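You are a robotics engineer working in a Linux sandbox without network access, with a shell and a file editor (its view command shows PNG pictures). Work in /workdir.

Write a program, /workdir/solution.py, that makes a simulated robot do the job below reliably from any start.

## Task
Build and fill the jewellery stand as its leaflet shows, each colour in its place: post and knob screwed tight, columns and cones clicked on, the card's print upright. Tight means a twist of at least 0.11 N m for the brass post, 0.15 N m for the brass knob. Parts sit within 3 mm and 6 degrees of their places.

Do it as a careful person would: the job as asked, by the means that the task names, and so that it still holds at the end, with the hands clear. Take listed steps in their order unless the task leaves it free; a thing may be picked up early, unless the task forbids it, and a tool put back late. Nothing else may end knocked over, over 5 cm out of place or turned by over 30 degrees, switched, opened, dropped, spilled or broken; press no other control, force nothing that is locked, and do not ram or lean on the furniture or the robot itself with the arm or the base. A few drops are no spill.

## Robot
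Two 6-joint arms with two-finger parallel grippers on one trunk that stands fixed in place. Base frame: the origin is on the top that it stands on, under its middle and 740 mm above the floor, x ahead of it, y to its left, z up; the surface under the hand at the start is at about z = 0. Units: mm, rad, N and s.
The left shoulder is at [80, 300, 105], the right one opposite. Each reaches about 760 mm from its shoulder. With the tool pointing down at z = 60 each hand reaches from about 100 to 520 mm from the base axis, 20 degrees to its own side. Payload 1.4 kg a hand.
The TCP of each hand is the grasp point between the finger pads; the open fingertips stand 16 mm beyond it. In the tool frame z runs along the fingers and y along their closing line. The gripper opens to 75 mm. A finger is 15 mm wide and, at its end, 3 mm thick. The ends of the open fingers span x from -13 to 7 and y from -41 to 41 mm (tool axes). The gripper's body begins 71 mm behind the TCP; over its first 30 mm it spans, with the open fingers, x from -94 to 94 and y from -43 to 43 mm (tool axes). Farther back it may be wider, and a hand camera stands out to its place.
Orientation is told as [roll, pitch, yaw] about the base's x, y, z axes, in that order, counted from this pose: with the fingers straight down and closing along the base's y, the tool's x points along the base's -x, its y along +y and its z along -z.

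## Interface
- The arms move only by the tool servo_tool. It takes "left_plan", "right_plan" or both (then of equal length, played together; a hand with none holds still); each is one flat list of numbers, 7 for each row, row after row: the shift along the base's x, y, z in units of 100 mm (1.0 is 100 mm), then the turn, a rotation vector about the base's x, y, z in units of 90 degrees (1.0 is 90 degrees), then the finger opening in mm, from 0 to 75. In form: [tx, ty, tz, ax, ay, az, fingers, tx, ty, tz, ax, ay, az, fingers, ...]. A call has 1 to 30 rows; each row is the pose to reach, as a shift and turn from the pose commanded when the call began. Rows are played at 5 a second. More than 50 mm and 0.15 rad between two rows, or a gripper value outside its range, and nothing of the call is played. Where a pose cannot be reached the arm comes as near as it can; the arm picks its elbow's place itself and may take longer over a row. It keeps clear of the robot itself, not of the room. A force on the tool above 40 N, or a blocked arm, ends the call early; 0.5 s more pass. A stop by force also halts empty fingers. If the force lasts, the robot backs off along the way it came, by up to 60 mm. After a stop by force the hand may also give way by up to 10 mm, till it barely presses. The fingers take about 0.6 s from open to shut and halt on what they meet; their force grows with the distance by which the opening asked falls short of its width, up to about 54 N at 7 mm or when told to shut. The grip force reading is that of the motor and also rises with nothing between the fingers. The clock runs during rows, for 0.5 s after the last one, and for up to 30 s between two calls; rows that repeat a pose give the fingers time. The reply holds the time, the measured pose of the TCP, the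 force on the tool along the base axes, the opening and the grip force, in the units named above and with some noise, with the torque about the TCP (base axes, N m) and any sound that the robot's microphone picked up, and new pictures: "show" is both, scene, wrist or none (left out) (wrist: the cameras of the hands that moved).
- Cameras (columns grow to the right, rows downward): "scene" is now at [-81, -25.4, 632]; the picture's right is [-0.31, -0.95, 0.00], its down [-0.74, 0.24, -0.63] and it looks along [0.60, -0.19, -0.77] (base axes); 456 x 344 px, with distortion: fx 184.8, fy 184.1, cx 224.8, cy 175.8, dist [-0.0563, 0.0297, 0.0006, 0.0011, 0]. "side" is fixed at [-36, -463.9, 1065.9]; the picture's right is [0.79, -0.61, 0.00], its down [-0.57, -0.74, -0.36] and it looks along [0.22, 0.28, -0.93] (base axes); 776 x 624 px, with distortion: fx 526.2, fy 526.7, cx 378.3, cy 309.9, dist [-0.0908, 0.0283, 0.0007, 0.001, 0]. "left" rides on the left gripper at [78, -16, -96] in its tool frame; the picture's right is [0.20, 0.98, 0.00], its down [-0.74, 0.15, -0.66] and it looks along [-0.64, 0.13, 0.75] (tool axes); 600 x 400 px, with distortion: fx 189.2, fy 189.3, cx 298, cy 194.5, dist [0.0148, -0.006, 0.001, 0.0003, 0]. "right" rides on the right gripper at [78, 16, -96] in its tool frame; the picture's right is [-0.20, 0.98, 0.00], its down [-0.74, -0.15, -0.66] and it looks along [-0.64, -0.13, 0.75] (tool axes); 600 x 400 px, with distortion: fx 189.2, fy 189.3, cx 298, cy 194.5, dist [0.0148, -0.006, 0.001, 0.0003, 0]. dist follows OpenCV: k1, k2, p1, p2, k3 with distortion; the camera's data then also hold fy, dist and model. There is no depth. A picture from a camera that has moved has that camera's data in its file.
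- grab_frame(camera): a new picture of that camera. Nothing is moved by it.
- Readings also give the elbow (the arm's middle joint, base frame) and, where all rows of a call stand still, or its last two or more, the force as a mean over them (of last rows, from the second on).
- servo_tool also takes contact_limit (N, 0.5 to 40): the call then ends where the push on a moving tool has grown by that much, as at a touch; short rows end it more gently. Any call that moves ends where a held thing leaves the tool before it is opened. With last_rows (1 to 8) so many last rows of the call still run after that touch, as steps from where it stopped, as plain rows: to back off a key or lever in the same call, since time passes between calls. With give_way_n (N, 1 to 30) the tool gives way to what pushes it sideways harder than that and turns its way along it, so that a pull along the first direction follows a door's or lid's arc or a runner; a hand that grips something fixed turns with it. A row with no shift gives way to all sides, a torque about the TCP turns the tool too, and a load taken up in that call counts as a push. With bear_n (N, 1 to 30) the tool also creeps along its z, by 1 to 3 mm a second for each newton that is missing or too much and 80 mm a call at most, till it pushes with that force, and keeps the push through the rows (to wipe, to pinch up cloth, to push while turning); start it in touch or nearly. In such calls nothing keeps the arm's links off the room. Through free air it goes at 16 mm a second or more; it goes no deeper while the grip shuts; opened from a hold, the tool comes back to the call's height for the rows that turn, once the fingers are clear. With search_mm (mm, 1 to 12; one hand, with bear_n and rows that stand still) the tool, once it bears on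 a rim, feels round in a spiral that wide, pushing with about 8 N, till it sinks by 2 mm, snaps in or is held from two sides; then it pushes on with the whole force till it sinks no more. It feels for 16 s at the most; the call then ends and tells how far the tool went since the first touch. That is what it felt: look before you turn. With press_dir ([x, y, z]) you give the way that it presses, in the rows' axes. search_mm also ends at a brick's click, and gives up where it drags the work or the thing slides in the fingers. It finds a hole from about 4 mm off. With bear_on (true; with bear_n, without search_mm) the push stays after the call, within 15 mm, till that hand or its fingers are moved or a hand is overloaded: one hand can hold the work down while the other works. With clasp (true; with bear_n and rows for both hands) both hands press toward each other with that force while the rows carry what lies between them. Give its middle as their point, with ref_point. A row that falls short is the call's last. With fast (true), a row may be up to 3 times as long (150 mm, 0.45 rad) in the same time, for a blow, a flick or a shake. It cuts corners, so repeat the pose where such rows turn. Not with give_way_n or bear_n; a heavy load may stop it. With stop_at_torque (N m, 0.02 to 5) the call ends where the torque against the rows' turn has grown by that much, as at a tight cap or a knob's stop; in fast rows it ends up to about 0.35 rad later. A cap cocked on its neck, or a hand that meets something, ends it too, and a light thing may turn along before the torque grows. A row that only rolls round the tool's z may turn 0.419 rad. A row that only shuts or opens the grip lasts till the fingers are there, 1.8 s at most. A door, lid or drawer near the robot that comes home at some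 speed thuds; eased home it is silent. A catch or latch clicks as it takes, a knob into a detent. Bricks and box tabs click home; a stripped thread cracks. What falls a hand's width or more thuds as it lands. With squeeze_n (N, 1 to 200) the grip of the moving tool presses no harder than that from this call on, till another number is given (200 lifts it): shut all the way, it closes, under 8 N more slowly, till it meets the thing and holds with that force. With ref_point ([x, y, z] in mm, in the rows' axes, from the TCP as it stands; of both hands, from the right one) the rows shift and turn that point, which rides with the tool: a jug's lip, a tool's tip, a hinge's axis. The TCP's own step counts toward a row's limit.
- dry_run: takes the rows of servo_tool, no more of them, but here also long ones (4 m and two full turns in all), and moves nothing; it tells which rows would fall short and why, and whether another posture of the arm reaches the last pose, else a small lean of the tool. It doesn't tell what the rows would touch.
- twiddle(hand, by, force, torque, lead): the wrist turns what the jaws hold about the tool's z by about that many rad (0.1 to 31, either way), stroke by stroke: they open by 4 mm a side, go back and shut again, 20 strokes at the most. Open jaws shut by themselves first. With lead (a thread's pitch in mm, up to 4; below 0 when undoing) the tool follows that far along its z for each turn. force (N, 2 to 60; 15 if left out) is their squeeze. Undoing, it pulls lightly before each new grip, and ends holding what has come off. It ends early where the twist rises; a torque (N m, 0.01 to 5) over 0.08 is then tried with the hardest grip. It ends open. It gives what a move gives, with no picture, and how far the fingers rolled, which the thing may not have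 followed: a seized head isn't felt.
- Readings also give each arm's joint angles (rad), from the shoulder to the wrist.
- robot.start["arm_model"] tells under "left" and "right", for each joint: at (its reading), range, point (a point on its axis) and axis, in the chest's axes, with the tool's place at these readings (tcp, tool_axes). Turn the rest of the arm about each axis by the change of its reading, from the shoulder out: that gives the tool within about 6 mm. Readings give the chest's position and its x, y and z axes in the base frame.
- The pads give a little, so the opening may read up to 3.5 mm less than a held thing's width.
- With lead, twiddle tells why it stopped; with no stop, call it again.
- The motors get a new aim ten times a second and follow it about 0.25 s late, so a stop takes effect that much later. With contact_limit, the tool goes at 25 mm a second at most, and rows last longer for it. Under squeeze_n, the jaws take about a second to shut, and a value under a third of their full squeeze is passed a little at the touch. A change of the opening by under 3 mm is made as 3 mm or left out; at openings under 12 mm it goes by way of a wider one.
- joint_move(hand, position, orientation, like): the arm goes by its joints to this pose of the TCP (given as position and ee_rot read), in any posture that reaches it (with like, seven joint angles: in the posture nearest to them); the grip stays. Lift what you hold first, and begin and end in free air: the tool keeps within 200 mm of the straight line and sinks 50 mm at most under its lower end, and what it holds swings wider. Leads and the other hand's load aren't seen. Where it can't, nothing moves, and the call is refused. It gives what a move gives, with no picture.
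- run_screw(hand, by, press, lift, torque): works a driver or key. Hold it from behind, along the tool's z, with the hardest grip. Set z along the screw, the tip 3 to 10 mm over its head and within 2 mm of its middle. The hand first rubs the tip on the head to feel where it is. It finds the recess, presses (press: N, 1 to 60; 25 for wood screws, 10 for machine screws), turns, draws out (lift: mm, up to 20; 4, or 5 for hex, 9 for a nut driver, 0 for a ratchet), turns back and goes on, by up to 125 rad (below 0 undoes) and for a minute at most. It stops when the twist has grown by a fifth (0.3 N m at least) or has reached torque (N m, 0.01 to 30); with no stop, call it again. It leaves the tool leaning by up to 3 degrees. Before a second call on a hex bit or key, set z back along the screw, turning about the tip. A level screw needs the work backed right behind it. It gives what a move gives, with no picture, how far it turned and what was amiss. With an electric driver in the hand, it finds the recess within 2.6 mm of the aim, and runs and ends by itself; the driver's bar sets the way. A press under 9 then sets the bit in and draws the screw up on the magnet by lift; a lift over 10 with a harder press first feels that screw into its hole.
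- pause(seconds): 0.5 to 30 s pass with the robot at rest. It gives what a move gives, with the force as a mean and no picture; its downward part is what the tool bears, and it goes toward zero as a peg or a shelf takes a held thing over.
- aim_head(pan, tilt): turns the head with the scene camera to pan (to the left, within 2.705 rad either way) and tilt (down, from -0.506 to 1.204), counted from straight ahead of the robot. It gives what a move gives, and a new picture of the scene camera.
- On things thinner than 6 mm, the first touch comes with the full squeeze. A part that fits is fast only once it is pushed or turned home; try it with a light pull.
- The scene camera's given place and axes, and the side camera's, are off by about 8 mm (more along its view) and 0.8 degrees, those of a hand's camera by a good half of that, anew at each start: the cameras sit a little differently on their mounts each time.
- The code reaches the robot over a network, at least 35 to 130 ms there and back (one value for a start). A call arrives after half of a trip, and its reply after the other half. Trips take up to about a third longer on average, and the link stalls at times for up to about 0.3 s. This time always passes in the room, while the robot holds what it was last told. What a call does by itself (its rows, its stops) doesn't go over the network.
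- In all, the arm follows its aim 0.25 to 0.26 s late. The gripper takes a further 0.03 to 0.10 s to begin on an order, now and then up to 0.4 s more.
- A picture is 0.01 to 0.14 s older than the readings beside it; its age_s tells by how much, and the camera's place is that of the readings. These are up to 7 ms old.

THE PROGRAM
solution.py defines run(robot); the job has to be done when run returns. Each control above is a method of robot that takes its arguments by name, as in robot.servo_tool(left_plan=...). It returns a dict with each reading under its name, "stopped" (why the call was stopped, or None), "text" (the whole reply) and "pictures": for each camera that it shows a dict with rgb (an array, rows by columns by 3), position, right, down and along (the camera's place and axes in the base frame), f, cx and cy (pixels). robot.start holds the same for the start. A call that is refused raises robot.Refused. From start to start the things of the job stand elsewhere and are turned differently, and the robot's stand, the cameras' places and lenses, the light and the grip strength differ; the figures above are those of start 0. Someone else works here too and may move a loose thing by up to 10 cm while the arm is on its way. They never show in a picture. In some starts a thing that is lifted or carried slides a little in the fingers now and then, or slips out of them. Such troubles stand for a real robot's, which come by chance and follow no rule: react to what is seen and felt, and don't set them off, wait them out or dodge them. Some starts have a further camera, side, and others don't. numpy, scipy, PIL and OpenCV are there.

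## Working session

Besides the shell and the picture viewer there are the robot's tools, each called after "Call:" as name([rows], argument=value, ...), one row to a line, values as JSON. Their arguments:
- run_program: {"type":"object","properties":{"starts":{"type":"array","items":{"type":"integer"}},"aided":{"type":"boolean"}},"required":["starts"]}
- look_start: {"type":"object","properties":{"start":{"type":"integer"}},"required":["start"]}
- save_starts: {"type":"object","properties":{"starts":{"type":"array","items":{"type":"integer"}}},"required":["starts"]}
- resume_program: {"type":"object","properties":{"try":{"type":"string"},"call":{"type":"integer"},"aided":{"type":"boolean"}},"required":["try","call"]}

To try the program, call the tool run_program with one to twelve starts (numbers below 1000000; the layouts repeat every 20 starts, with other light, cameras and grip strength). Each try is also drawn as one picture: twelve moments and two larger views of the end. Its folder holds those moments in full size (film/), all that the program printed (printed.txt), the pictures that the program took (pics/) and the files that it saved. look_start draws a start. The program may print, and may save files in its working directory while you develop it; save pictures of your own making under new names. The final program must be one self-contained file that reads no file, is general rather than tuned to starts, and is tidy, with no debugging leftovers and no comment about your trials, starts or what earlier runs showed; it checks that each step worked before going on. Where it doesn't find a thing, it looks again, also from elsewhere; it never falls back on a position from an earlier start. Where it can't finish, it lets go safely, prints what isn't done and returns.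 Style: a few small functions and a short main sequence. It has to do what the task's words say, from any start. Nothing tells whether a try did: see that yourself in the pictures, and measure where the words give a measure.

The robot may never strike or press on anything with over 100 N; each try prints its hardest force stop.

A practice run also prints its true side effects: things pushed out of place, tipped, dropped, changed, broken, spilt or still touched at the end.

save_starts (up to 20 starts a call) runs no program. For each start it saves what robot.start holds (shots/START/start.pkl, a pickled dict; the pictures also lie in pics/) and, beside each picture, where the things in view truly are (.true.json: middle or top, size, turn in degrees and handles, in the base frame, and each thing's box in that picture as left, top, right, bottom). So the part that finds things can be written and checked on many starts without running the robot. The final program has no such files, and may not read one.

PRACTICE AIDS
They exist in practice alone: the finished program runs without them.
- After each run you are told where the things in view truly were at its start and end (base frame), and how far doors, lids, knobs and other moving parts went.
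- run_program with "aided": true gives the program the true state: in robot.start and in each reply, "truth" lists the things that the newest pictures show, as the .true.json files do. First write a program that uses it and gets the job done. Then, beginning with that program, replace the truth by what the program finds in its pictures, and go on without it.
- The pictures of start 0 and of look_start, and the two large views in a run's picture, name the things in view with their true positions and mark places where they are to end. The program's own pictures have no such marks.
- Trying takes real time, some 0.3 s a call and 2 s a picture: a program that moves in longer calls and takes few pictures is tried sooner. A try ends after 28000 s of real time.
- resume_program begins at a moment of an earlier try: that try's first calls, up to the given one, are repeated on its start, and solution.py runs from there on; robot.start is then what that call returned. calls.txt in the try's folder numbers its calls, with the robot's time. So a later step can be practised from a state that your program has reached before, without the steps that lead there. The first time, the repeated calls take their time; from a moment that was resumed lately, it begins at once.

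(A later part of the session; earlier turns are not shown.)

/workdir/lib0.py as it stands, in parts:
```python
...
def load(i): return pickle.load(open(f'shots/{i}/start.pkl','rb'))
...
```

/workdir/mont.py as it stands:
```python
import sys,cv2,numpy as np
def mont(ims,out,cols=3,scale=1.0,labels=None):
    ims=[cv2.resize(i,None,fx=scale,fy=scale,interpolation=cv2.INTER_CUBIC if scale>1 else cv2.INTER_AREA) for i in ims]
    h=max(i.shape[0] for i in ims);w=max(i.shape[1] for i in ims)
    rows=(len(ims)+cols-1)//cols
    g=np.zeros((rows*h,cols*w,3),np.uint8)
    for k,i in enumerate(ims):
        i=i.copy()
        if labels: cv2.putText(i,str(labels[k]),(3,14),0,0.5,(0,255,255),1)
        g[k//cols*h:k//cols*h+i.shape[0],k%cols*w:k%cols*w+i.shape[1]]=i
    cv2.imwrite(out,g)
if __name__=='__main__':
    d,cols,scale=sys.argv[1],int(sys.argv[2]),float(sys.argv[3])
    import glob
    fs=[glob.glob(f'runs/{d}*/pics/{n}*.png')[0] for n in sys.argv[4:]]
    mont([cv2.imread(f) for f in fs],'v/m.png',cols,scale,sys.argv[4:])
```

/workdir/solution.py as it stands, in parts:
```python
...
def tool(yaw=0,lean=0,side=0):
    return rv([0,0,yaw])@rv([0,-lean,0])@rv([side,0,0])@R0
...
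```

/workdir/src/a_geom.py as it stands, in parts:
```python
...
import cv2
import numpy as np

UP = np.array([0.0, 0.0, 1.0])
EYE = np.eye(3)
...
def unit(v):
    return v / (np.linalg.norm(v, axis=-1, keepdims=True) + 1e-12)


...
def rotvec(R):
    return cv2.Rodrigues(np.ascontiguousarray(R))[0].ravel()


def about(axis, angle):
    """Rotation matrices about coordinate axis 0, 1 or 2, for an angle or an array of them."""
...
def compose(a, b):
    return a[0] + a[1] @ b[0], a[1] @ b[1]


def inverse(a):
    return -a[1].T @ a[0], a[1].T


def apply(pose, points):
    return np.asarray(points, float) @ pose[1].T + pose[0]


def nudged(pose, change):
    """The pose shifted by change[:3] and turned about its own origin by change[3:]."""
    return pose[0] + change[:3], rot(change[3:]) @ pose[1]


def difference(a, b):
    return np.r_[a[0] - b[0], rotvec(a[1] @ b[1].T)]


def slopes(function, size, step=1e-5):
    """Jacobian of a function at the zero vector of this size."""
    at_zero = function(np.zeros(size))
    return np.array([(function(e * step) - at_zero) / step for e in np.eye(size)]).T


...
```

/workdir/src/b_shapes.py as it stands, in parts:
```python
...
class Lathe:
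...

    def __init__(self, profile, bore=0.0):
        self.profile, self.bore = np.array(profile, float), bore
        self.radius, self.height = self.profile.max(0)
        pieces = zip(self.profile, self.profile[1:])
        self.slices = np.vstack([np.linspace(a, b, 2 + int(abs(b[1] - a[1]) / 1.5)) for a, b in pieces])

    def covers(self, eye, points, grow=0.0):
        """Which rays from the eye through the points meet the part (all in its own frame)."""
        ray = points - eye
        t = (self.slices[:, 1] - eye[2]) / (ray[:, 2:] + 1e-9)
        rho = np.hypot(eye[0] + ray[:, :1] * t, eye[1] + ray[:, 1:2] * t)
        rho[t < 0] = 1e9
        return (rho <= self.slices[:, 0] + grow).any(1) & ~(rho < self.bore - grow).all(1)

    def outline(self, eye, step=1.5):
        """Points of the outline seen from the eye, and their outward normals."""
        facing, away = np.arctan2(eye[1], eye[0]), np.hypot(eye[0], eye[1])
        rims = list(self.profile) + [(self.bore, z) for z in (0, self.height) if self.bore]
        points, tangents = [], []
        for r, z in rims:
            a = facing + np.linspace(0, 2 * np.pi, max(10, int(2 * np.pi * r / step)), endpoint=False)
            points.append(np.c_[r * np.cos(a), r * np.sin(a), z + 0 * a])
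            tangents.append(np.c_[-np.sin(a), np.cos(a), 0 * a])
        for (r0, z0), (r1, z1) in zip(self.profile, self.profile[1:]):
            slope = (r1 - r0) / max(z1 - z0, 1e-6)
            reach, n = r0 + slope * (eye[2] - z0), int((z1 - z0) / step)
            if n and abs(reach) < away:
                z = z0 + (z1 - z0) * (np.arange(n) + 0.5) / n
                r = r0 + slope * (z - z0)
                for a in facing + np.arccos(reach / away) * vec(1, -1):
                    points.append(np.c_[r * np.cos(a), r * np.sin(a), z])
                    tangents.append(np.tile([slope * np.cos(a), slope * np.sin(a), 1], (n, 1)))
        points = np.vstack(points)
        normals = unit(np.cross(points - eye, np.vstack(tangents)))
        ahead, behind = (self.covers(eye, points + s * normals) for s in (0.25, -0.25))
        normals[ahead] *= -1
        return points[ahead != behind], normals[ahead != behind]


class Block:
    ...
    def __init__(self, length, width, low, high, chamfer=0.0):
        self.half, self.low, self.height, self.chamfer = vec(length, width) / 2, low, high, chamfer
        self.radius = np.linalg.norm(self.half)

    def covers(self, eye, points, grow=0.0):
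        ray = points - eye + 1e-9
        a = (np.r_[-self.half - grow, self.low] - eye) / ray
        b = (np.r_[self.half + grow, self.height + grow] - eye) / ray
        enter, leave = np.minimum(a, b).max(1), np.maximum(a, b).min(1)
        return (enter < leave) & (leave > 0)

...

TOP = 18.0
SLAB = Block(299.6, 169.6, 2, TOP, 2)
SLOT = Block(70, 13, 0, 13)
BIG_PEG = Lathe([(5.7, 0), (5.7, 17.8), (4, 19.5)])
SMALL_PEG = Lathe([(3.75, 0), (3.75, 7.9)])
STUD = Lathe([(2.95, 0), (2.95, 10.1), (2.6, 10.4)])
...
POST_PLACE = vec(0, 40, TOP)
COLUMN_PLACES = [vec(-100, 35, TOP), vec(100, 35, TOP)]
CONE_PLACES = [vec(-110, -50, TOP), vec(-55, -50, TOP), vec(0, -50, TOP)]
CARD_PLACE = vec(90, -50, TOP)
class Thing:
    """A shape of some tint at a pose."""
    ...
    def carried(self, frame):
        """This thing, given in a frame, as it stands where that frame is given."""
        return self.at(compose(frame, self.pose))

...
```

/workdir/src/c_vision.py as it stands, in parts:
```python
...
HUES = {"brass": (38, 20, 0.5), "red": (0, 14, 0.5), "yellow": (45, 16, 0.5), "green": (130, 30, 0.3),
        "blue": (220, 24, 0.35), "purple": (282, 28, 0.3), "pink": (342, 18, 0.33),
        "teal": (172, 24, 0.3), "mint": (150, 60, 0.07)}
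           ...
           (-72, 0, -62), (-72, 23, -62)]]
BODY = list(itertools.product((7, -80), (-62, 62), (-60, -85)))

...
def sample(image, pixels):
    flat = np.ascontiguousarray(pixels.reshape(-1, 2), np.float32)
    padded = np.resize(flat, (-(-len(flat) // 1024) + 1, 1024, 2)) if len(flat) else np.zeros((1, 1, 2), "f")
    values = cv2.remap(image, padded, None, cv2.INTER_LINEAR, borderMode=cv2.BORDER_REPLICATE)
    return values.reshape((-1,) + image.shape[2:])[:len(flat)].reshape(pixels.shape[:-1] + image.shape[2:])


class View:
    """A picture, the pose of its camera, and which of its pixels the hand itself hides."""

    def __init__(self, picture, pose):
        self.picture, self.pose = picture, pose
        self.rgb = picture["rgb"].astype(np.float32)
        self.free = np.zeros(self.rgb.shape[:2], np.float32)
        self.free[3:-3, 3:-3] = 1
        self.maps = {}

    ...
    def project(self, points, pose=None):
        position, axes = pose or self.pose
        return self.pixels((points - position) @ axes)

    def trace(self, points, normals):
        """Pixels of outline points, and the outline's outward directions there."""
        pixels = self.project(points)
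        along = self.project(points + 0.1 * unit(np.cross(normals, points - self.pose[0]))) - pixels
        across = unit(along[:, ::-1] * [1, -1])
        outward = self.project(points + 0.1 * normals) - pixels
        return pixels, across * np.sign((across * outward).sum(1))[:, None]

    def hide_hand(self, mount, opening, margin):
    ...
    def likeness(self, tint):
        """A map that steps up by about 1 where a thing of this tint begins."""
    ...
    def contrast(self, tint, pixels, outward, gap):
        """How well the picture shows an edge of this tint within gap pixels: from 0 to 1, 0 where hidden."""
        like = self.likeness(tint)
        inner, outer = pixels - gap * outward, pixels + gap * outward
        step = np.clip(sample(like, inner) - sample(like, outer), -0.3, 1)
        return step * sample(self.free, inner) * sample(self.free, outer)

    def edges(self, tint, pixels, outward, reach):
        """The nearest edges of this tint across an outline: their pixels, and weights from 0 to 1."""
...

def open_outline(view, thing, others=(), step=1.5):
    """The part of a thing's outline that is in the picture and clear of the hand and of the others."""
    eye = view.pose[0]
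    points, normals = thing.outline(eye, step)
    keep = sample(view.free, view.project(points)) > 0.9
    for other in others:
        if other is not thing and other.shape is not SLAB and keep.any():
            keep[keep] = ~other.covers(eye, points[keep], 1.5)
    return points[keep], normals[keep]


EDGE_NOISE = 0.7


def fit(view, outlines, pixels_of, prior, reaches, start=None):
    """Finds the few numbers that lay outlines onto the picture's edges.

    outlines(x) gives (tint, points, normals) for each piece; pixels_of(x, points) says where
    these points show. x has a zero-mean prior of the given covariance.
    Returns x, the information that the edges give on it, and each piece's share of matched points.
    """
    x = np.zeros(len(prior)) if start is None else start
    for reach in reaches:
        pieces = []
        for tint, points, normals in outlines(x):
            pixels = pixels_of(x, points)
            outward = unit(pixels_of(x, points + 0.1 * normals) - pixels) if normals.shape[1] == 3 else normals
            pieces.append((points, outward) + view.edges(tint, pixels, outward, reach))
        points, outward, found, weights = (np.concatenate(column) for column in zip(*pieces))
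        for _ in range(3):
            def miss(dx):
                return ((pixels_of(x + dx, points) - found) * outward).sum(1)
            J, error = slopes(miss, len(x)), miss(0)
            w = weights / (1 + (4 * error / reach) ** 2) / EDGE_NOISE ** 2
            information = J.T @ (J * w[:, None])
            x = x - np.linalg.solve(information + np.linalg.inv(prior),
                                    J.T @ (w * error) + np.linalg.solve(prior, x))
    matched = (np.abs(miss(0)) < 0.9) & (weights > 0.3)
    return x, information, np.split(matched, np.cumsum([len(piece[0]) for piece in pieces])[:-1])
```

```bash
cd /workdir; python3 - <<'E'
s=open('src/c_vision.py').read()
a=s.index('def open_outline')
s=s[:a]+'''def open_outline(view, thing, others=(), step=1.5):
    """The part of a thing's outline that is in the picture and clear of the hand and of the others."""
    eye = view.pose[0]
    points, normals = thing.outline(eye, step)
    keep = sample(view.free, view.project(points)) > 0.9
    for other in others:
        if other is not thing and other.shape is not SLAB and keep.any() and other.may_hide(eye, thing):
            keep[keep] = ~other.covers(eye, points[keep], 1.5)
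    return points[keep], normals[keep]


def spread(*sigmas):
    return np.diag(np.square(sigmas))


def seek(view, pieces, pose, doubt, gaps=(6, 4, 2.5, 1.5), trials=1200):
    """Random search, within the covariance doubt, for the change of pose that shows the pieces best."""
    root, best, rng = np.linalg.cholesky(doubt), np.zeros(6), np.random.default_rng(0)
    for stage, gap in enumerate(gaps):
        now = nudged(pose, best)
        changes = rng.normal(size=(trials, 6)) @ root.T * 0.45 ** stage
        changes[0], score = 0, 0
        turns = about(2, changes[:, 5]) @ about(1, changes[:, 4]) @ about(0, changes[:, 3])
        for piece in pieces:
            points, normals = piece.carried(now).outline(view.pose[0], max(2, piece.shape.radius / 12))
            moved = (points - now[0]) @ turns.transpose(0, 2, 1) + now[0] + changes[:, None, :3]
            step = view.contrast(piece.tint, view.project(moved), view.trace(points, normals)[1], gap)
            score = score + step.sum(1) / np.sqrt(len(points) + 1)
        best = difference(nudged(now, changes[np.argmax(score)]), pose)
    return best


class Fit:
    """Lays the outlines of pieces, given in the frame pose, onto the edges of a picture.

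    doubt is the covariance of pose. The result has the new pose, the information that the edges give
    on it, and for each piece how many of its points were open to view and how many of them match.
    """

    def __init__(self, view, pieces, pose, doubt, others=(), reaches=(5, 3, 2), start=None):
        self.change = np.zeros(6) if start is None else start
        for reach in reaches:
            self.pose = nudged(pose, self.change)
            things, rows = [piece.carried(self.pose) for piece in pieces], []
            for thing in things:
                points, normals = open_outline(view, thing, things + list(others), thing.shape.step)
                pixels, outward = view.trace(points, normals)
                rows.append((points, outward) + view.edges(thing.tint, pixels, outward, reach))
            points, outward, found, weights = (np.concatenate(column) for column in zip(*rows))
            local = apply(inverse(self.pose), points)
            push = np.stack([((view.project(points + 0.01 * e) - view.project(points)) * outward).sum(1)
                             for e in EYE], 1) / 0.01
            J = np.c_[push, np.cross(points - self.pose[0], push)]
            for _ in range(4):
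                miss = ((view.project(apply(self.pose, local)) - found) * outward).sum(1)
                w = weights / (1 + (4 * miss / reach) ** 2) / EDGE_NOISE ** 2
                self.information = J.T @ (J * w[:, None])
                self.doubt = np.linalg.inv(self.information + np.linalg.inv(doubt))
                self.change = self.change - self.doubt @ (J.T @ (w * miss) + np.linalg.solve(doubt, self.change))
                self.pose = nudged(pose, self.change)
        counts = [len(row[0]) for row in rows]
        matches = np.split((np.abs(miss) < 0.9) & (weights > 0.3), np.cumsum(counts)[:-1])
        self.open, self.matched = np.array(counts), np.array([m.sum() for m in matches])
        self.share = self.matched.sum() / max(self.open.sum(), 1)
'''
s=s.replace('''BODY = list(''','''EDGE_NOISE = 0.7
BODY = list(''')
s=s.replace('''        like = self.likeness(tint)
        inner, outer''','''        if (tint, gap) not in self.maps:
            self.maps[tint, gap] = cv2.GaussianBlur(self.likeness(tint), (0, 0), 0.4 * gap)
        like = self.maps[tint, gap]
        inner, outer''')
s=s.replace('''    def __init__(self, picture, pose):
        self.picture, self.pose = picture, pose
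''','''    def __init__(self, picture, pose=None):
        given = np.array([picture["right"], picture["down"], picture["along"]]).T
        self.picture, self.pose = picture, pose or (np.array(picture["position"]), rot(rotvec(given)))
''')
s=s.replace('''    values = cv2.remap(image, padded,''','''    values = cv2.remap(image, padded,''')
open('src/c_vision.py','w').write(s)

s=open('src/b_shapes.py').read()
s=s.replace('''    def __init__(self, profile, bore=0.0):
        self.profile, self.bore = np.array(profile, float), bore
''','''    def __init__(self, profile, bore=0.0):
        self.profile, self.bore, self.step = np.array(profile, float), bore, 1.5
''')
s=s.replace('''    def outline(self, eye, step=1.5):
        """Points of the outline seen''','''    def distance(self, points):
        rho, z = np.hypot(points[..., :1], points[..., 1:2]), points[..., 2:]
        radii, levels = self.profile.T
        aside = np.maximum(rho - np.maximum(radii[1:], radii[:-1]), 0)
        return np.hypot(aside, np.maximum(np.maximum(levels[:-1] - z, z - levels[1:]), 0)).min(-1)

    def balls(self):
        """Small balls (x, y, z, radius) that stand for its surface."""
        a = np.linspace(0, 2 * np.pi, 4 + int(self.radius / 3), endpoint=False)
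        rims = np.vstack([self.profile, self.slices[::8]])
        return np.vstack([np.c_[r * np.cos(a), r * np.sin(a), z + 0 * a, 0 * a] for r, z in rims])

    def outline(self, eye, step=1.5):
        """Points of the outline seen''')
s=s.replace('''        self.radius = np.linalg.norm(self.half)
''','''        self.radius, self.step = np.linalg.norm(self.half), max(1.5, length / 100)

    def distance(self, points):
        inside = np.clip(points, np.r_[-self.half, self.low], np.r_[self.half, self.height])
        return np.linalg.norm(points - inside, axis=-1)

    def balls(self):
        xs = np.linspace(-self.half[0], self.half[0], 7)
        return np.array(list(itertools.product(xs, [0], np.linspace(self.low, self.height, 4), [self.half[1]])))
''')
s=s.replace('''TOP = 18.0''','''class Jaws:
    """The edges of the fingers that a hand camera sees, in the tool frame."""
    radius, height, step = 60, 0, 1.5
    # from, to, the stretch between them that is used, outward; y counts from the pad
    EDGES = [((7.81, 1.02, 16), (7.98, 6.48, -14.87), (0.15, 0.8, 10), (0, 1, 0)),
             ((7.98, 6.48, -14.87), (8.14, 21.88, -52.25), (0.15, 0.9, 20), (0, 1, 0)),
             ((-5.19, -1.15, 10.54), (-40.49, 1.05, -28.96), (0.2, 1, 20), (0, -1, 0)),
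             ((4.8, 0.8, 16), (4.8, 1, 16), (0, 1, 3), (1, 0, 1))]

    def __init__(self, opening):
        self.opening = opening

    def outline(self, eye, step=None):
        points, normals = [], []
        for (a, b, stretch, outward), mirror in itertools.product(self.EDGES, (vec(1, 1, 1), vec(1, -1, 1))):
            a, b = (mirror * (vec(0, self.opening / 2, 0) + end) for end in (a, b))
            points.append(a + np.linspace(*stretch)[:, None] * (b - a))
            normal = unit(np.cross(points[-1] - eye, b - a))
            normals.append(normal * np.sign(normal @ (mirror * outward))[:, None])
        return np.vstack(points), np.vstack(normals)


TOP = 18.0''')
s+='''
    def may_hide(self, eye, other):
        """A quick test whether the two can overlap as seen from the eye."""
        rays = [apply(t.pose, UP * t.shape.height / 2) - eye for t in (self, other)]
        sizes = [np.hypot(t.shape.radius, t.shape.height / 2) + 3 for t in (self, other)]
        wide = sum(np.arcsin(min(1, size / np.linalg.norm(ray))) for size, ray in zip(sizes, rays))
        return np.arccos(min(1, unit(rays[0]) @ unit(rays[1]))) < wide

    def distance(self, points):
        return self.shape.distance(apply(inverse(self.pose), points))


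def bare_base():
    """The pieces of the empty base, in its own frame."""
    pegs = [(BIG_PEG, p) for p in COLUMN_PLACES] + [(SMALL_PEG, p) for p in CONE_PLACES] + [(STUD, POST_PLACE)]
    return [Thing("slab", SLAB, "light", (0, 0, 0)), Thing("slot", SLOT, "brass", CARD_PLACE)] + [
        Thing("peg", shape, "brass", place) for shape, place in pegs]
'''
open('src/b_shapes.py','w').write(s)
E
cat > src/d_arm.py <<'E'


# ---------------------------------------------------------------- the arms

JOINT_RANGE = np.array([(-2.5, 2.5), (-1.536, 2.06), (0.035, 3.054), (-1.536, 1.536), (-1.536, 1.536), (-2.06, 2.06)])
FRICTION = vec(7.5, 14, 14, 9.5, 12, 13) / 1000     # how far each joint stays behind its aim
UPPER_ARM, FOREARM, FOREARM_ANGLE = 264.0, np.hypot(60, 245), np.arctan2(60, 245)
WRIST, TCP = 74.0, vec(44, 0, 166.2)
# An arm's errors: offset and play of each joint, sag of three joints, shift and turn of the tool.
ARM_DOUBT = np.r_[[0.025] * 6, 0.003, 0.002, 0.002, 0.003, 0.003, 0.006, [0.006] * 3, [1.5] * 3, [0.005] * 3]


def forward(q):
    """Pose of the TCP from the arm's foot, for one set of joint angles or an array of them."""
    q1, q2, q3, q4, q5, q6 = np.moveaxis(q, -1, 0)
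    links = [(UPPER_ARM, q2), (FOREARM, q2 + q3 - FOREARM_ANGLE), (WRIST, q2 + q3 + q4)]
    out, up = 20 + sum(n * np.sin(a) for n, a in links), 105 + sum(n * np.cos(a) for n, a in links)
    R = about(2, q1) @ about(1, q2 + q3 + q4) @ about(0, q5) @ about(2, q6)
    return np.stack([out * np.cos(q1), out * np.sin(q1), up], -1) + R @ TCP, R


def backward(position, R):
    """Joint angles for a pose from the arm's foot, or for an array of poses; nan where it is too far."""
    x, y, z = np.moveaxis(position - R @ TCP, -1, 0)
    q1 = np.arctan2(y, x)
    M = about(2, -q1) @ R
    pitch = np.arctan2(M[..., 0, 2], M[..., 2, 2]) % (2 * np.pi)
    out, up = np.hypot(x, y) - 20 - WRIST * np.sin(pitch), z - 105 - WRIST * np.cos(pitch)
    cosine = (out ** 2 + up ** 2 - UPPER_ARM ** 2 - FOREARM ** 2) / (2 * UPPER_ARM * FOREARM)
    bend = np.arccos(np.where(np.abs(cosine) < 1, cosine, np.nan))
    q2 = np.arctan2(out, up) - np.arctan2(FOREARM * np.sin(bend), UPPER_ARM + FOREARM * np.cos(bend))
    q3 = bend + FOREARM_ANGLE
    q5, q6 = -np.arcsin(np.clip(M[..., 1, 2], -1, 1)), np.arctan2(M[..., 1, 0], M[..., 1, 1])
    return np.stack([q1, q2, q3, pitch - q2 - q3, q5, q6], -1)


def leeway(q):
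    """How far joint angles are from the nearest limit or a stretched elbow; below 0 where out of reach."""
    room = np.minimum(q - JOINT_RANGE[:, 0], JOINT_RANGE[:, 1] - q).min(-1)
    return np.nan_to_num(np.minimum(room, (q[..., 2] - FOREARM_ANGLE - 0.3) / 3), nan=-1)


def joint_errors(q, sense, errors):
    """What is to be added to the readings q; sense tells which way each joint last moved."""
    elbow, forearm, hand = (np.sin(q[..., 1:n].sum(-1)) for n in (2, 3, 4))
    zero = 0 * elbow
    sag = np.stack([zero, errors[12] * (elbow + forearm - 1), errors[13] * (forearm - 1), errors[14] * hand, zero, zero], -1)
    return errors[:6] + errors[6:12] * sense + sag


class Arm:
    """One arm: where it truly is, and moves that allow for its errors and its friction."""

    def __init__(self, robot, side):
        self.robot, self.side = robot, side
        self.foot = vec(60, 300 if side == "left" else -300, 0)
        self.errors, self.opening, self.held = np.zeros(len(ARM_DOUBT)), 75, None
        self.aim = None
        self.note(robot.start)
        self.aim = self.q.copy()
        self.mount = compose(inverse(self.read_pose), View(robot.start["pictures"][side]).pose)

    def note(self, reply):
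        roll, pitch, yaw = reply[self.side + "_ee_rot"]
        R = about(2, yaw) @ about(1, pitch) @ about(0, roll) @ about(1, np.pi)
        self.read_pose = (np.array(reply[self.side + "_position"], float), R)
        self.q = backward(self.read_pose[0] - self.foot, R)
        self.width, self.reply = reply[self.side + "_grip_width"], reply
        return reply

    @property
    def sense(self):
        return np.clip((self.aim - self.q) / 0.008, -1, 1)

    def pose_at(self, q, sense=0.0, errors=None):
        """The tool's true pose at these readings."""
        errors = self.errors if errors is None else errors
        position, R = forward(q + joint_errors(q, sense, errors))
        return self.foot + position + R @ errors[15:18], R @ rot(errors[18:])

    @property
    def pose(self):
        return self.pose_at(self.q, self.sense)

    def joints_for(self, pose, sense=0.0):
        """The readings at which the tool truly has this pose, or these poses."""
        R = pose[1] @ rot(self.errors[18:]).T
        q = backward(pose[0] - self.foot - R @ self.errors[15:18], R)
        return q - joint_errors(q, sense, self.errors)

    def send(self, aims, pace=40.0, rest=1, **options):
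        """Plays these aims of the joints as rows, at pace mm a row at most."""
        rows, last = [], self.aim
        for aim in aims:
            step = difference(forward(aim), forward(last))
            count = 1 + int(max(np.linalg.norm(step[:3]) / pace, np.linalg.norm(step[3:]) / 0.125))
            rows += list(np.linspace(last, aim, count + 1)[1:])
            last = aim
        rows += [last] * rest
        while rows:
            now, rows = rows[:30], rows[30:]
            steps = [difference(forward(aim), forward(self.aim)) for aim in now]
            plan = [float(x) for s in steps for x in (*s[:3] / 100, *s[3:] / (np.pi / 2), self.opening)]
            wanted = {k: v for k, v in options.items() if k != "show" or not rows}
            reply = self.note(self.robot.servo_tool(**{self.side + "_plan": plan}, **wanted))
            self.aim = now[-1]
            if reply["stopped"] or "out of reach" in reply["text"]:
                self.forget_aim()
                break
        return reply

    def forget_aim(self):
        """After the robot has changed the aim by itself, it lies within the friction of where the arm is."""
        self.aim = np.clip(self.aim, self.q - FRICTION, self.q + FRICTION)

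    def follow(self, path, **options):
        """Goes through these readings, with each joint's aim ahead of it by its friction."""
        aims, at, aim = [], self.q, self.aim
        for q in path:
            moves = np.abs(q - at) > 0.002
            aim = np.where(moves, q + np.sign(q - at) * FRICTION, aim)
            at = np.where(moves, q, at)
            aims.append(aim)
        return self.send(aims, **options)
E
cat > build.sh <<'E'
#!/bin/bash
# usage: build.sh [body]   (default: src/z_main.py)
cd /workdir
cat src/[a-y]_*.py > lib.py
cat lib.py ${1:-src/z_main.py} > solution.py
python3 -m py_compile solution.py
E
chmod +x build.sh; cat src/[a-y]_*.py > lib.py
cat > t1.py <<'E'
from lib import *
import pickle,json,time
from mont import mont
np.set_printoptions(precision=2,suppress=True,linewidth=200)
def draw(view,things,z=2,im=None,col=(0,0,255)):
    if im is None: im=cv2.resize(view.picture['rgb'][:,:,::-1],None,fx=z,fy=z,interpolation=cv2.INTER_CUBIC)
    for t in things:
        for a in view.project(t.outline(view.pose[0],2)[0]):
            if abs(a).max()<2000: cv2.circle(im,tuple(np.round((a+.5)*z-.5).astype(int)),0 if z<4 else 1,col,-1)
    return im
def truth(n):
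    T={}
    for c in('scene','side','left','right'):
        try:
            for t in json.load(open(f'shots/{n}/pics/000_{c}.true.json'))['things']: T[(t['name'],tuple(t['centre']))]=t
        except FileNotFoundError: pass
    return list(T.values())
class R: pass
def start(n):
    r=R();r.start=pickle.load(open(f'shots/{n}/start.pkl','rb'));return r
if __name__=='__main__':
  for n in range(0,20,4):
    r=start(n)
    for h in('left','right'):
        a=Arm(r,h);print(n,h,a.q-np.array(r.start[h+'_joint angles'])[[0,1,3,4,5,6]],difference(a.pose,a.read_pose),a.mount[0],rotvec(a.mount[1])*1000)
E
python3 t1.py
```

```text
0 left [-0.02  0.   -0.    0.   -1.55 -0.02] [ 0.  0. -0.  0.  0.  0.] [ 78.01 -16.54 -96.43] [-599.44 -487.1  1301.82]
0 right [ 0.   -0.    0.   -0.   -1.57  0.  ] [0. 0. 0. 0. 0. 0.] [ 78.43  16.82 -96.58] [-514.77 -632.08 1689.42]
4 left [-0.02 -0.    0.   -0.   -1.55 -0.03] [-0.  0. -0.  0.  0.  0.] [ 78.35 -15.58 -96.87] [-597.61 -486.62 1305.26]
4 right [ 0.   -0.   -0.    0.   -1.57  0.  ] [ 0. -0. -0.  0.  0.  0.] [ 78.22  15.67 -96.48] [-514.81 -632.   1689.84]
8 left [-0.02  0.   -0.   -0.   -1.54 -0.03] [ 0.  0. -0.  0.  0.  0.] [ 78.54 -15.97 -96.6 ] [-599.26 -488.73 1303.87]
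8 right [ 0.    0.    0.    0.   -1.57 -0.  ] [ 0. -0.  0.  0.  0.  0.] [ 78.55  15.67 -96.58] [-514.48 -633.27 1689.62]
12 left [-0.02  0.   -0.    0.   -1.55 -0.03] [ 0.  0. -0.  0.  0.  0.] [ 79.03 -16.07 -96.15] [-601.06 -488.55 1302.92]
12 right [ 0.   -0.    0.   -0.   -1.57  0.  ] [ 0. -0.  0.  0.  0.  0.] [ 77.74  15.89 -96.62] [-516.78 -632.28 1689.38]
16 left [-0.01 -0.   -0.   -0.   -1.55 -0.03] [0. 0. 0. 0. 0. 0.] [ 78.58 -15.91 -96.41] [-598.95 -486.79 1304.23]
16 right [ 0.    0.    0.    0.   -1.57  0.  ] [ 0. -0.  0.  0.  0.  0.] [ 78.7   15.4  -96.71] [-515.51 -631.87 1690.19]
```

```bash
cd /workdir; cat >> src/c_vision.py <<'E'


def scan(view, thing, low, high, yaws=(0,), count=4):
    """The likeliest poses of a thing that stands between two corners on the table."""
    fine = float(np.clip(thing.shape.radius / 9, 2.5, 8))
    offsets = np.array([(x, y, 0) for x in np.arange(-7.5, 8) * fine for y in np.arange(-7.5, 8) * fine])
    found, like, eye = [], view.likeness(thing.tint), view.pose[0]
    for x, y in itertools.product(*(np.arange(a + 8 * fine, b + 8 * fine, 16 * fine) for a, b in zip(low, high))):
        middle = vec(x, y, thing.pose[0][2])
        pixels = view.project(middle + offsets * 1.3 + UP * thing.shape.height / 2)
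        free = sample(view.free, pixels) > 0.9
        if free.mean() < 0.2 or np.linalg.norm(middle - eye) > 2.5 * eye[2] + 100:
            continue
        if thing.tint in HUES and sample(like, pixels[free]).max() < 0.3:
            continue
        for yaw in yaws:
            pose = (middle, about(2, yaw))
            points, normals = thing.at(pose).outline(eye, max(3, thing.shape.radius / 7))
            steps = view.contrast(thing.tint, view.project(points + offsets[:, None]), view.trace(points, normals)[1], 1.6)
            scores = steps.mean(1)
            found.append((scores.max(), (middle + offsets[scores.argmax()], pose[1])))
    best = []
    for score, pose in sorted(found, key=lambda f: -f[0]):
        if score > 0.12 and all(np.linalg.norm(pose[0] - other[0]) > thing.shape.radius / 2 for other in best):
            best.append(pose)
    return best[:count]
E
cat src/[a-y]_*.py > lib.py
cat > t2.py <<'E'
from t1 import *
ims=[]
for n in range(20):
    r=start(n);v=View(r.start['pictures']['scene']);t=time.time()
    B=bare_base()
    c=scan(v,B[0],(150,-600),(600,400),np.radians(np.arange(-135,-44,6)))
    fs=[Fit(v,B,p,spread(10,10,4,.005,.005,.08)) for p in c]
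    f=max(fs,key=lambda f:f.matched.sum())
    T=[x for x in truth(n) if x['name']=='marble base'][0]
    print(n,f.pose[0]-T['centre']+[0,0,19],np.degrees(rotvec(f.pose[1])[2])-T['yaw'],[(int(f.matched.sum()),round(float(f.share),2)) for f in fs],round(time.time()-t,1))
E
python3 t2.py
```

```text
0 [20.11 -0.12 -9.48] -0.08741440048868299 [(407, 0.63), (200, 0.3), (162, 0.25), (151, 0.23)] 0.7
1 [23.55  6.43 -5.36] -0.8575783989172692 [(403, 0.61), (178, 0.27), (192, 0.29), (113, 0.17)] 0.7
2 [ 16.26  -4.97 -20.89] -0.29732189068531056 [(342, 0.52), (172, 0.26), (129, 0.2), (142, 0.22)] 0.7
3 [ 14.54  10.94 -16.  ] -1.2827762084405094 [(375, 0.57), (174, 0.26), (111, 0.17), (104, 0.16)] 0.7
4 [ 12.62  -3.26 -10.41] -1.0893862400178023 [(406, 0.62), (117, 0.18), (192, 0.29), (163, 0.25)] 0.7
5 [  2.76 -11.28  -0.9 ] -1.5533476537932387 [(306, 0.47), (184, 0.28), (205, 0.31), (99, 0.15)] 0.7
6 [21.97 -7.79 -3.03] -0.28278043331933134 [(369, 0.57), (169, 0.25), (192, 0.29), (97, 0.15)] 0.7
7 [  1.52   4.59 -10.78] -1.4663634827869458 [(385, 0.59), (178, 0.27), (171, 0.26), (143, 0.22)] 0.6
8 [  8.82  -2.59 -10.36] -1.4807700255474856 [(314, 0.48), (187, 0.28), (155, 0.23), (123, 0.19)] 0.6
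9 [ -4.9   11.61 -11.54] -0.8888021625730715 [(420, 0.65), (177, 0.27), (161, 0.24), (155, 0.24)] 0.6
10 [ 17.77   0.31 -14.42] -1.3532998281270778 [(346, 0.53), (195, 0.29), (150, 0.23), (143, 0.21)] 0.6
11 [ 22.22  -8.04 -16.15] 0.3750922520980282 [(361, 0.55), (97, 0.15), (169, 0.25), (136, 0.21)] 0.7
12 [ 1.77 -2.25 -1.08] -0.5584291095817804 [(325, 0.49), (176, 0.27), (142, 0.22), (89, 0.14)] 0.7
13 [ 10.53  -5.18 -16.07] -0.9918087463825032 [(330, 0.51), (138, 0.21), (171, 0.26), (78, 0.12)] 0.7
14 [ 9.27  7.65 -0.54] -0.7230843866773995 [(405, 0.62), (195, 0.29), (117, 0.18), (106, 0.16)] 0.6
15 [  8.35  14.25 -15.68] -1.3871208342662413 [(359, 0.55), (174, 0.26), (139, 0.21), (185, 0.28)] 0.6
16 [ 4.89 -2.78 -1.07] -0.8110097244074126 [(417, 0.64), (165, 0.25), (195, 0.3), (91, 0.14)] 0.6
17 [17.25 -6.71  6.19] -0.16320647467732385 [(401, 0.62), (203, 0.31), (100, 0.15), (160, 0.24)] 0.6
18 [ 14.72 -10.12 -19.19] -1.1772090512932039 [(316, 0.48), (141, 0.21), (179, 0.27), (132, 0.2)] 0.6
19 [-0.61 11.28  3.39] -0.7785408994882772 [(342, 0.53), (167, 0.25), (162, 0.25), (181, 0.27)] 0.6
```

```bash
cd /workdir; cat >> src/d_arm.py <<'E'

    def view(self):
        """The hand camera's picture in the last reply."""
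        view = View(self.reply["pictures"][self.side], compose(self.pose, self.mount))
        view.hide_hand(self.mount, self.width, 5)
        view.arm, view.q, view.sense = self, self.q, self.sense
        return view

    def fit_mount(self, pictures):
        """Finds where the camera sits on the hand from how the open fingers show in its pictures."""
        jaws, doubt = [Thing("jaws", Jaws(self.width), "dark", (0, 0, 0))], spread(3, 3, 3, 0.005, 0.005, 0.005)
        views, tool = [View(picture, self.mount) for picture in pictures], (np.zeros(3), EYE)
        start = np.median([seek(view, jaws, tool, doubt, (3, 2, 1.5)) for view in views], 0)
        fits = [Fit(view, jaws, tool, doubt, reaches=(3, 2, 2), start=start) for view in views]
        change = np.average([f.change for f in fits], 0, [f.share ** 4 + 1e-9 for f in fits])
        self.mount = compose(inverse(nudged(tool, change)), self.mount)
        return fits


class Gauge:
    """A Kalman filter over the base's place and the errors of both arms, fed with pictures of the base."""

    def __init__(self, arms, base):
        self.arms, self.base = arms, base
        self.doubt = spread(15, 15, 0.03, *ARM_DOUBT, *ARM_DOUBT)

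    def changed(self, change):
        base = nudged(self.base, vec(change[0], change[1], 0, 0, 0, change[2]))
        return base, {arm: arm.errors + part for arm, part in zip(self.arms, np.split(change[3:], 2))}

    def measure(self, view, pieces, others=()):
        """Fits the base in a hand camera's view and learns from it. Returns the base's pose as the view shows it."""
        arm = view.arm
        camera = compose(arm.pose_at(view.q, view.sense), arm.mount)

        def apparent(change):
            base, errors = self.changed(change[6:])
            true = nudged(compose(arm.pose_at(view.q, view.sense, errors[arm]), arm.mount), change[:6])
            return difference(compose(compose(camera, inverse(true)), base), self.base)

        shake, H = np.split(slopes(apparent, 6 + len(self.doubt)), [6], axis=1)
        doubt = H @ self.doubt @ H.T + shake @ spread(0.7, 0.7, 0.7, 0.003, 0.003, 0.003) @ shake.T
        view.pose, fit = camera, None
        if np.trace(doubt[:3, :3]) < 5 ** 2:
            fit = Fit(view, pieces, self.base, doubt, others)
        if not self.convincing(fit, doubt):
            fit = Fit(view, pieces, self.base, doubt, others, start=seek(view, pieces, self.base, doubt))
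        self.last = fit
        if not self.convincing(fit, doubt):
            return None
        gain = self.doubt @ H.T @ np.linalg.inv(doubt)
        self.doubt = self.doubt - gain @ (doubt - fit.doubt) @ gain.T
        self.base, errors = self.changed(gain @ fit.change)
        for each in self.arms:
            each.errors = errors[each]
        view.pose = compose(arm.pose_at(view.q, view.sense), arm.mount)
        return compose(compose(view.pose, inverse(camera)), fit.pose)

    @staticmethod
    def convincing(fit, doubt):
        return bool(fit and fit.matched[0] >= 25 and fit.matched[1:].sum() >= 25 and fit.share > 0.45
                    and fit.change @ np.linalg.solve(doubt, fit.change) < 60)
E
cat src/[a-y]_*.py > lib.py
cat > t3.py <<'E'
from t1 import *
import sys
def find_base(r):
    v=View(r.start['pictures']['scene']);B=bare_base()
    c=scan(v,B[0],(150,-600),(600,400),np.radians(np.arange(-135,-44,6)))
    return max([Fit(v,B,p,spread(10,10,.01,1e-4,1e-4,.08)) for p in c],key=lambda f:f.matched.sum()).pose
if __name__=='__main__':
  for n in (1,3,7):
    r=start(n);a=Arm(r,'right');l=Arm(r,'left');G=Gauge([a,l],find_base(r))
    L=[(t,x) for t,x in pickle.load(open(f'runs/004_start{n}/log.pkl','rb')) if x.get('pictures')]
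    m0=a.mount;fs=a.fit_mount([x['pictures']['right'] for t,x in L if x['right_grip_width']>70][:5])
    print('mount',difference(a.mount,m0)*[1,1,1,1e3,1e3,1e3],[round(float(f.share),2) for f in fs],np.std([f.change for f in fs],0)*[1,1,1,1e3,1e3,1e3])
    E=[]
    for k,(t,x) in enumerate(L):
        a.note(x);a.aim=backward(t[2]-a.foot,t[3]);v=a.view();t0=time.time();p=G.measure(v,bare_base());f=G.last
        if k<5 or p is None: print(k,p is not None,f.open,f.matched,round(f.share,2),f.change*[1,1,1,1e3,1e3,1e3],round(time.time()-t0,2))
        elif k>8:E.append(f.change*[1,1,1,1e3,1e3,1e3])
    print('pred err',np.std(E,0),np.mean(E,0));T=[x for x in truth(n) if x['name']=='marble base'][0]
    print(G.base[0]-T['centre'],np.degrees(rotvec(G.base[1])[2])-T['yaw'],a.errors[:15]*1e3,a.errors[15:18],a.errors[18:]*1e3)
E
python3 t3.py
```

```text
mount [ 1.9   1.31 -4.86 -1.12 -0.07 -0.83] [0.8, 1.0, 0.97, 1.0, 0.97] [0.16 0.04 0.28 0.47 0.63 0.35]Traceback (most recent call last):
  File "/workdir/t3.py", line 15, in <module>
    a.note(x);a.aim=backward(t[2]-a.foot,t[3]);v=a.view();t0=time.time();p=G.measure(v,bare_base());f=G.last
                                                                           ~~~~~~~~~^^^^^^^^^^^^^^^
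  File "/workdir/lib.py", line 662, in measure
    fit = Fit(view, pieces, self.base, doubt, others, start=seek(view, pieces, self.base, doubt))
                                                            ~~~~^^^^^^^^^^^^^^^^^^^^^^^^^^^^^^^^
  File "/workdir/lib.py", line 419, in seek
    root, best, rng = np.linalg.cholesky(doubt), np.zeros(6), np.random.default_rng(0)
                      ~~~~~~~~~~~~~~~~~~^^^^^^^
    r = gufunc(a, signature=signature)
    raise LinAlgError("Matrix is not positive definite")
numpy.linalg.LinAlgError: Matrix is not positive definite
```

```bash
cd /workdir; python3 - <<'E'
s=open('src/a_geom.py').read()
s=s.replace("import numpy as np\n","import numpy as np\nfrom scipy.spatial.transform import Rotation\n")
s=s.replace("return cv2.Rodrigues(np.ascontiguousarray(R))[0].ravel()","return Rotation.from_matrix(R).as_rotvec()")
open('src/a_geom.py','w').write(s)
E
cat src/[a-y]_*.py > lib.py; python3 t3.py
```

```text
mount [ 1.9   1.31 -4.86 -1.12 -0.07 -0.83] [0.8, 1.0, 0.97, 1.0, 0.97] [0.16 0.04 0.28 0.47 0.63 0.35]
0 True [195  81  54  54   0  29  29  21] [181   1  54  54   0  28  24  21] 0.78 [-15.72  -8.6    4.6  -12.99 -32.38  17.64] 0.17
1 True [225  96  54  49  29  29  29  29] [221   0  52  41  29  29  29  29] 0.8 [-0.55 -0.52 -2.43  0.72  6.28  5.78] 0.16
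2 True [238 125   0  49  29  29  29   0] [229   0   0  38  29  29  29   0] 0.71 [ 0.95 -1.75 -0.91 -8.56 -3.06 -1.17] 0.06
3 True [281 127  54  22  29  29  29  31] [265   1  47  17  28  26  26  22] 0.72 [ 0.2  -1.28 -0.2  -4.34 -0.2   0.31] 0.06
4 True [187   0  54  25  29  29   0  31] [176   0  54  23  29  28   0  26] 0.95 [-0.07  5.13  0.31 12.49 -5.18  2.21] 0.06
pred err [0.84 0.74 0.6  2.65 2.52 2.12] [-0.27  0.17  0.04  0.25  0.83  0.62]
[ -8.02   3.44 -19.  ] -0.06818548060826402 [  2.23  -1.98  14.09  18.79 -16.92   8.53  -2.4   -0.19   0.11  -0.92  -1.93  -2.32   3.08   1.18  18.29] [-0.69  0.47 -0.23] [ 0.81 -4.04  0.05]
mount [ 1.02 -1.29 -0.72 -1.65 -1.18 -0.17] [0.98, 0.96, 0.93, 0.96, 0.99] [0.08 0.02 0.13 0.62 0.37 0.56]
0 True [161 113  54  52   0  29  29  31] [134  27  54  43   0  29  24  31] 0.73 [ -3.76 -11.78   0.05  33.08  18.09  54.29] 0.17
1 True [240 125  29  49  29  29  29  31] [218   1  26  49  29  29  26  26] 0.72 [-1.65 -1.38 -0.69 -0.57  3.67  4.82] 0.16
2 True [231 126   0  52  29  29  29   0] [148   0   0  42  29  29  29   0] 0.56 [ 1.43 -2.36 -0.4  -6.08 -3.   -3.81] 0.06
3 True [270 125  52   0  29  29  29  31] [228   0  41   0  27  27  26  13] 0.64 [ 0.15 -0.12  0.16 -1.84  2.3  -0.4 ] 0.06
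4 True [186   0  54  52  29  29   0  31] [168   0  52  34  27  26   0   0] 0.81 [-0.11  2.05 -0.56 10.16  0.5   0.69] 0.06
13 False [108 124   0   0  15  29  29  31] [48 12  0  0 14 28 28  0] 0.39 [-1.16 -0.47 -0.76  0.78  5.01 -3.82] 0.19
pred err [0.61 0.69 0.5  2.09 1.66 1.67] [-0.13 -0.09 -0.03 -0.23  0.41  0.01]
[  2.84  -7.03 -19.  ] -1.290071590397332 [-7.83 -1.59  5.39 -9.94 38.43 10.69 -2.96 -0.54 -0.13 -1.14 -2.07 -2.58  3.55  1.23 14.96] [-0.58  0.23 -0.73] [-1.71 -7.06  0.3 ]
mount [ 2.06  3.25  2.56 -3.15 -4.44  0.91] [0.85, 0.98, 0.93, 0.92, 1.0] [0.06 0.04 0.14 0.74 1.24 0.5 ]
0 True [195  57  54  52   0  29  29  31] [151   1  54  42   0  28  29  31] 0.75 [ 6.03 -6.98 -4.21 22.79 51.98 15.69] 0.17
1 True [232  97  26  49  29  29  29  31] [215   0  22  46  29  28  26  30] 0.76 [-3.39 -1.48  1.51 -0.01 14.34 11.82] 0.17
2 True [241 126  29  52  29  29  29   0] [122   0  23  47  23  27  29   0] 0.51 [  1.99  -2.64  -0.18 -10.42  -7.55  -5.93] 0.06
3 True [282 124  54   0  29  29  29  31] [254   1  40   0  27  26  25   7] 0.66 [0.45 0.4  0.74 1.98 5.14 1.01] 0.06
4 True [179   0  54  52  29   0   0  29] [156   0  44  35  29   0   0   0] 0.77 [-1.78  1.78 -1.1   8.9  -0.22 -4.25] 0.06
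pred err [0.95 0.86 0.51 2.48 2.6  2.84] [-0.2   0.08  0.03 -0.12  0.72  0.32]
[ 10.47  -3.3  -19.  ] -0.8423839243852456 [  2.48  -9.08  11.09 -50.59  34.09  -2.38  -1.92  -0.43  -0.29  -2.52  -3.5   -7.46   4.59  -4.13  11.21] [-0.37  0.43 -1.73] [-0.57 -8.21 -0.31]
```

```bash
cd /workdir; sed -i 's/\[0.006\] \* 3, \[1.5\]/0.006, 0.006, 0.015, [1.5]/' src/d_arm.py; cat src/[a-y]_*.py > lib.py; cat > t4.py <<'E'
from t3 import *
V=[]
for n in (1,3,7):
    r=start(n);a=Arm(r,'right');l=Arm(r,'left');G=Gauge([a,l],find_base(r))
    L=[(t,x) for t,x in pickle.load(open(f'runs/004_start{n}/log.pkl','rb')) if x.get('pictures')]
    a.fit_mount([x['pictures']['right'] for t,x in L if x['right_grip_width']>70][:5])
    B=[b for b in bare_base()];slot=B.pop(1)
    for k,(t,x) in enumerate(L):
        a.note(x);a.aim=backward(t[2]-a.foot,t[3]);v=a.view();p=G.measure(v,B,[slot.carried(G.base)])
        if p is not None and k>3: V.append((n,k,v.picture,compose(inverse(p),v.pose),compose(inverse(p),compose(v.pose,inverse(a.mount))),a.mount,a.width))
pickle.dump(V,open('V.pkl','wb'))
E
python3 t4.py; cat > t5.py <<'E'
from t1 import *
def getV():
    out=[]
    for n,k,pic,pose,tool,mount,w in pickle.load(open('V.pkl','rb')):
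        v=View(pic,pose);v.hide_hand(mount,w,3);v.n=n;out.append(v)
    return out
def crop(v,centre,size,px=400):
    # virtual pinhole camera looking at centre, upright
    d=unit(centre-v.pose[0]);e=unit(np.cross(d,UP));f=np.cross(d,e)
    g=(np.arange(px)-px/2)/px*size
    X=centre+g[None,:,None]*e+g[:,None,None]*f
    m=v.project(X).astype(np.float32)
    im=cv2.remap(v.picture['rgb'][:,:,::-1],m[...,0],m[...,1],cv2.INTER_CUBIC)
    def to(P):
        r=P-v.pose[0];r=r*(np.linalg.norm(centre-v.pose[0])/(r@d))[...,None]
        return np.stack([r@e,r@f],-1)/size*px+px/2
    return im,to
if __name__=='__main__':
    V=getV();c=vec(92,-50,24)
    S=[v for v in V if (sample(v.free,v.project(c+np.array([[-38,0,0],[0,0,0],[38,0,0]])))>.9).all()]
    S.sort(key=lambda v:np.linalg.norm(v.pose[0]-c));ims=[]
    for v in S[:12]:
        im,to=crop(v,c,100)
        for z in(18,31):
            for x in(57,127):
                for y in(-56.5,-43.5): cv2.circle(im,tuple(to(vec(x,y,z)).astype(int)),2,(255,0,0) if z<20 else (0,0,255),-1)
        ims.append(im)
    mont(ims,'v/m.png',4,1,[str((v.pose[0]-c).round()) for v in S])
E
python3 t5.py
```

```text
(no output)
```

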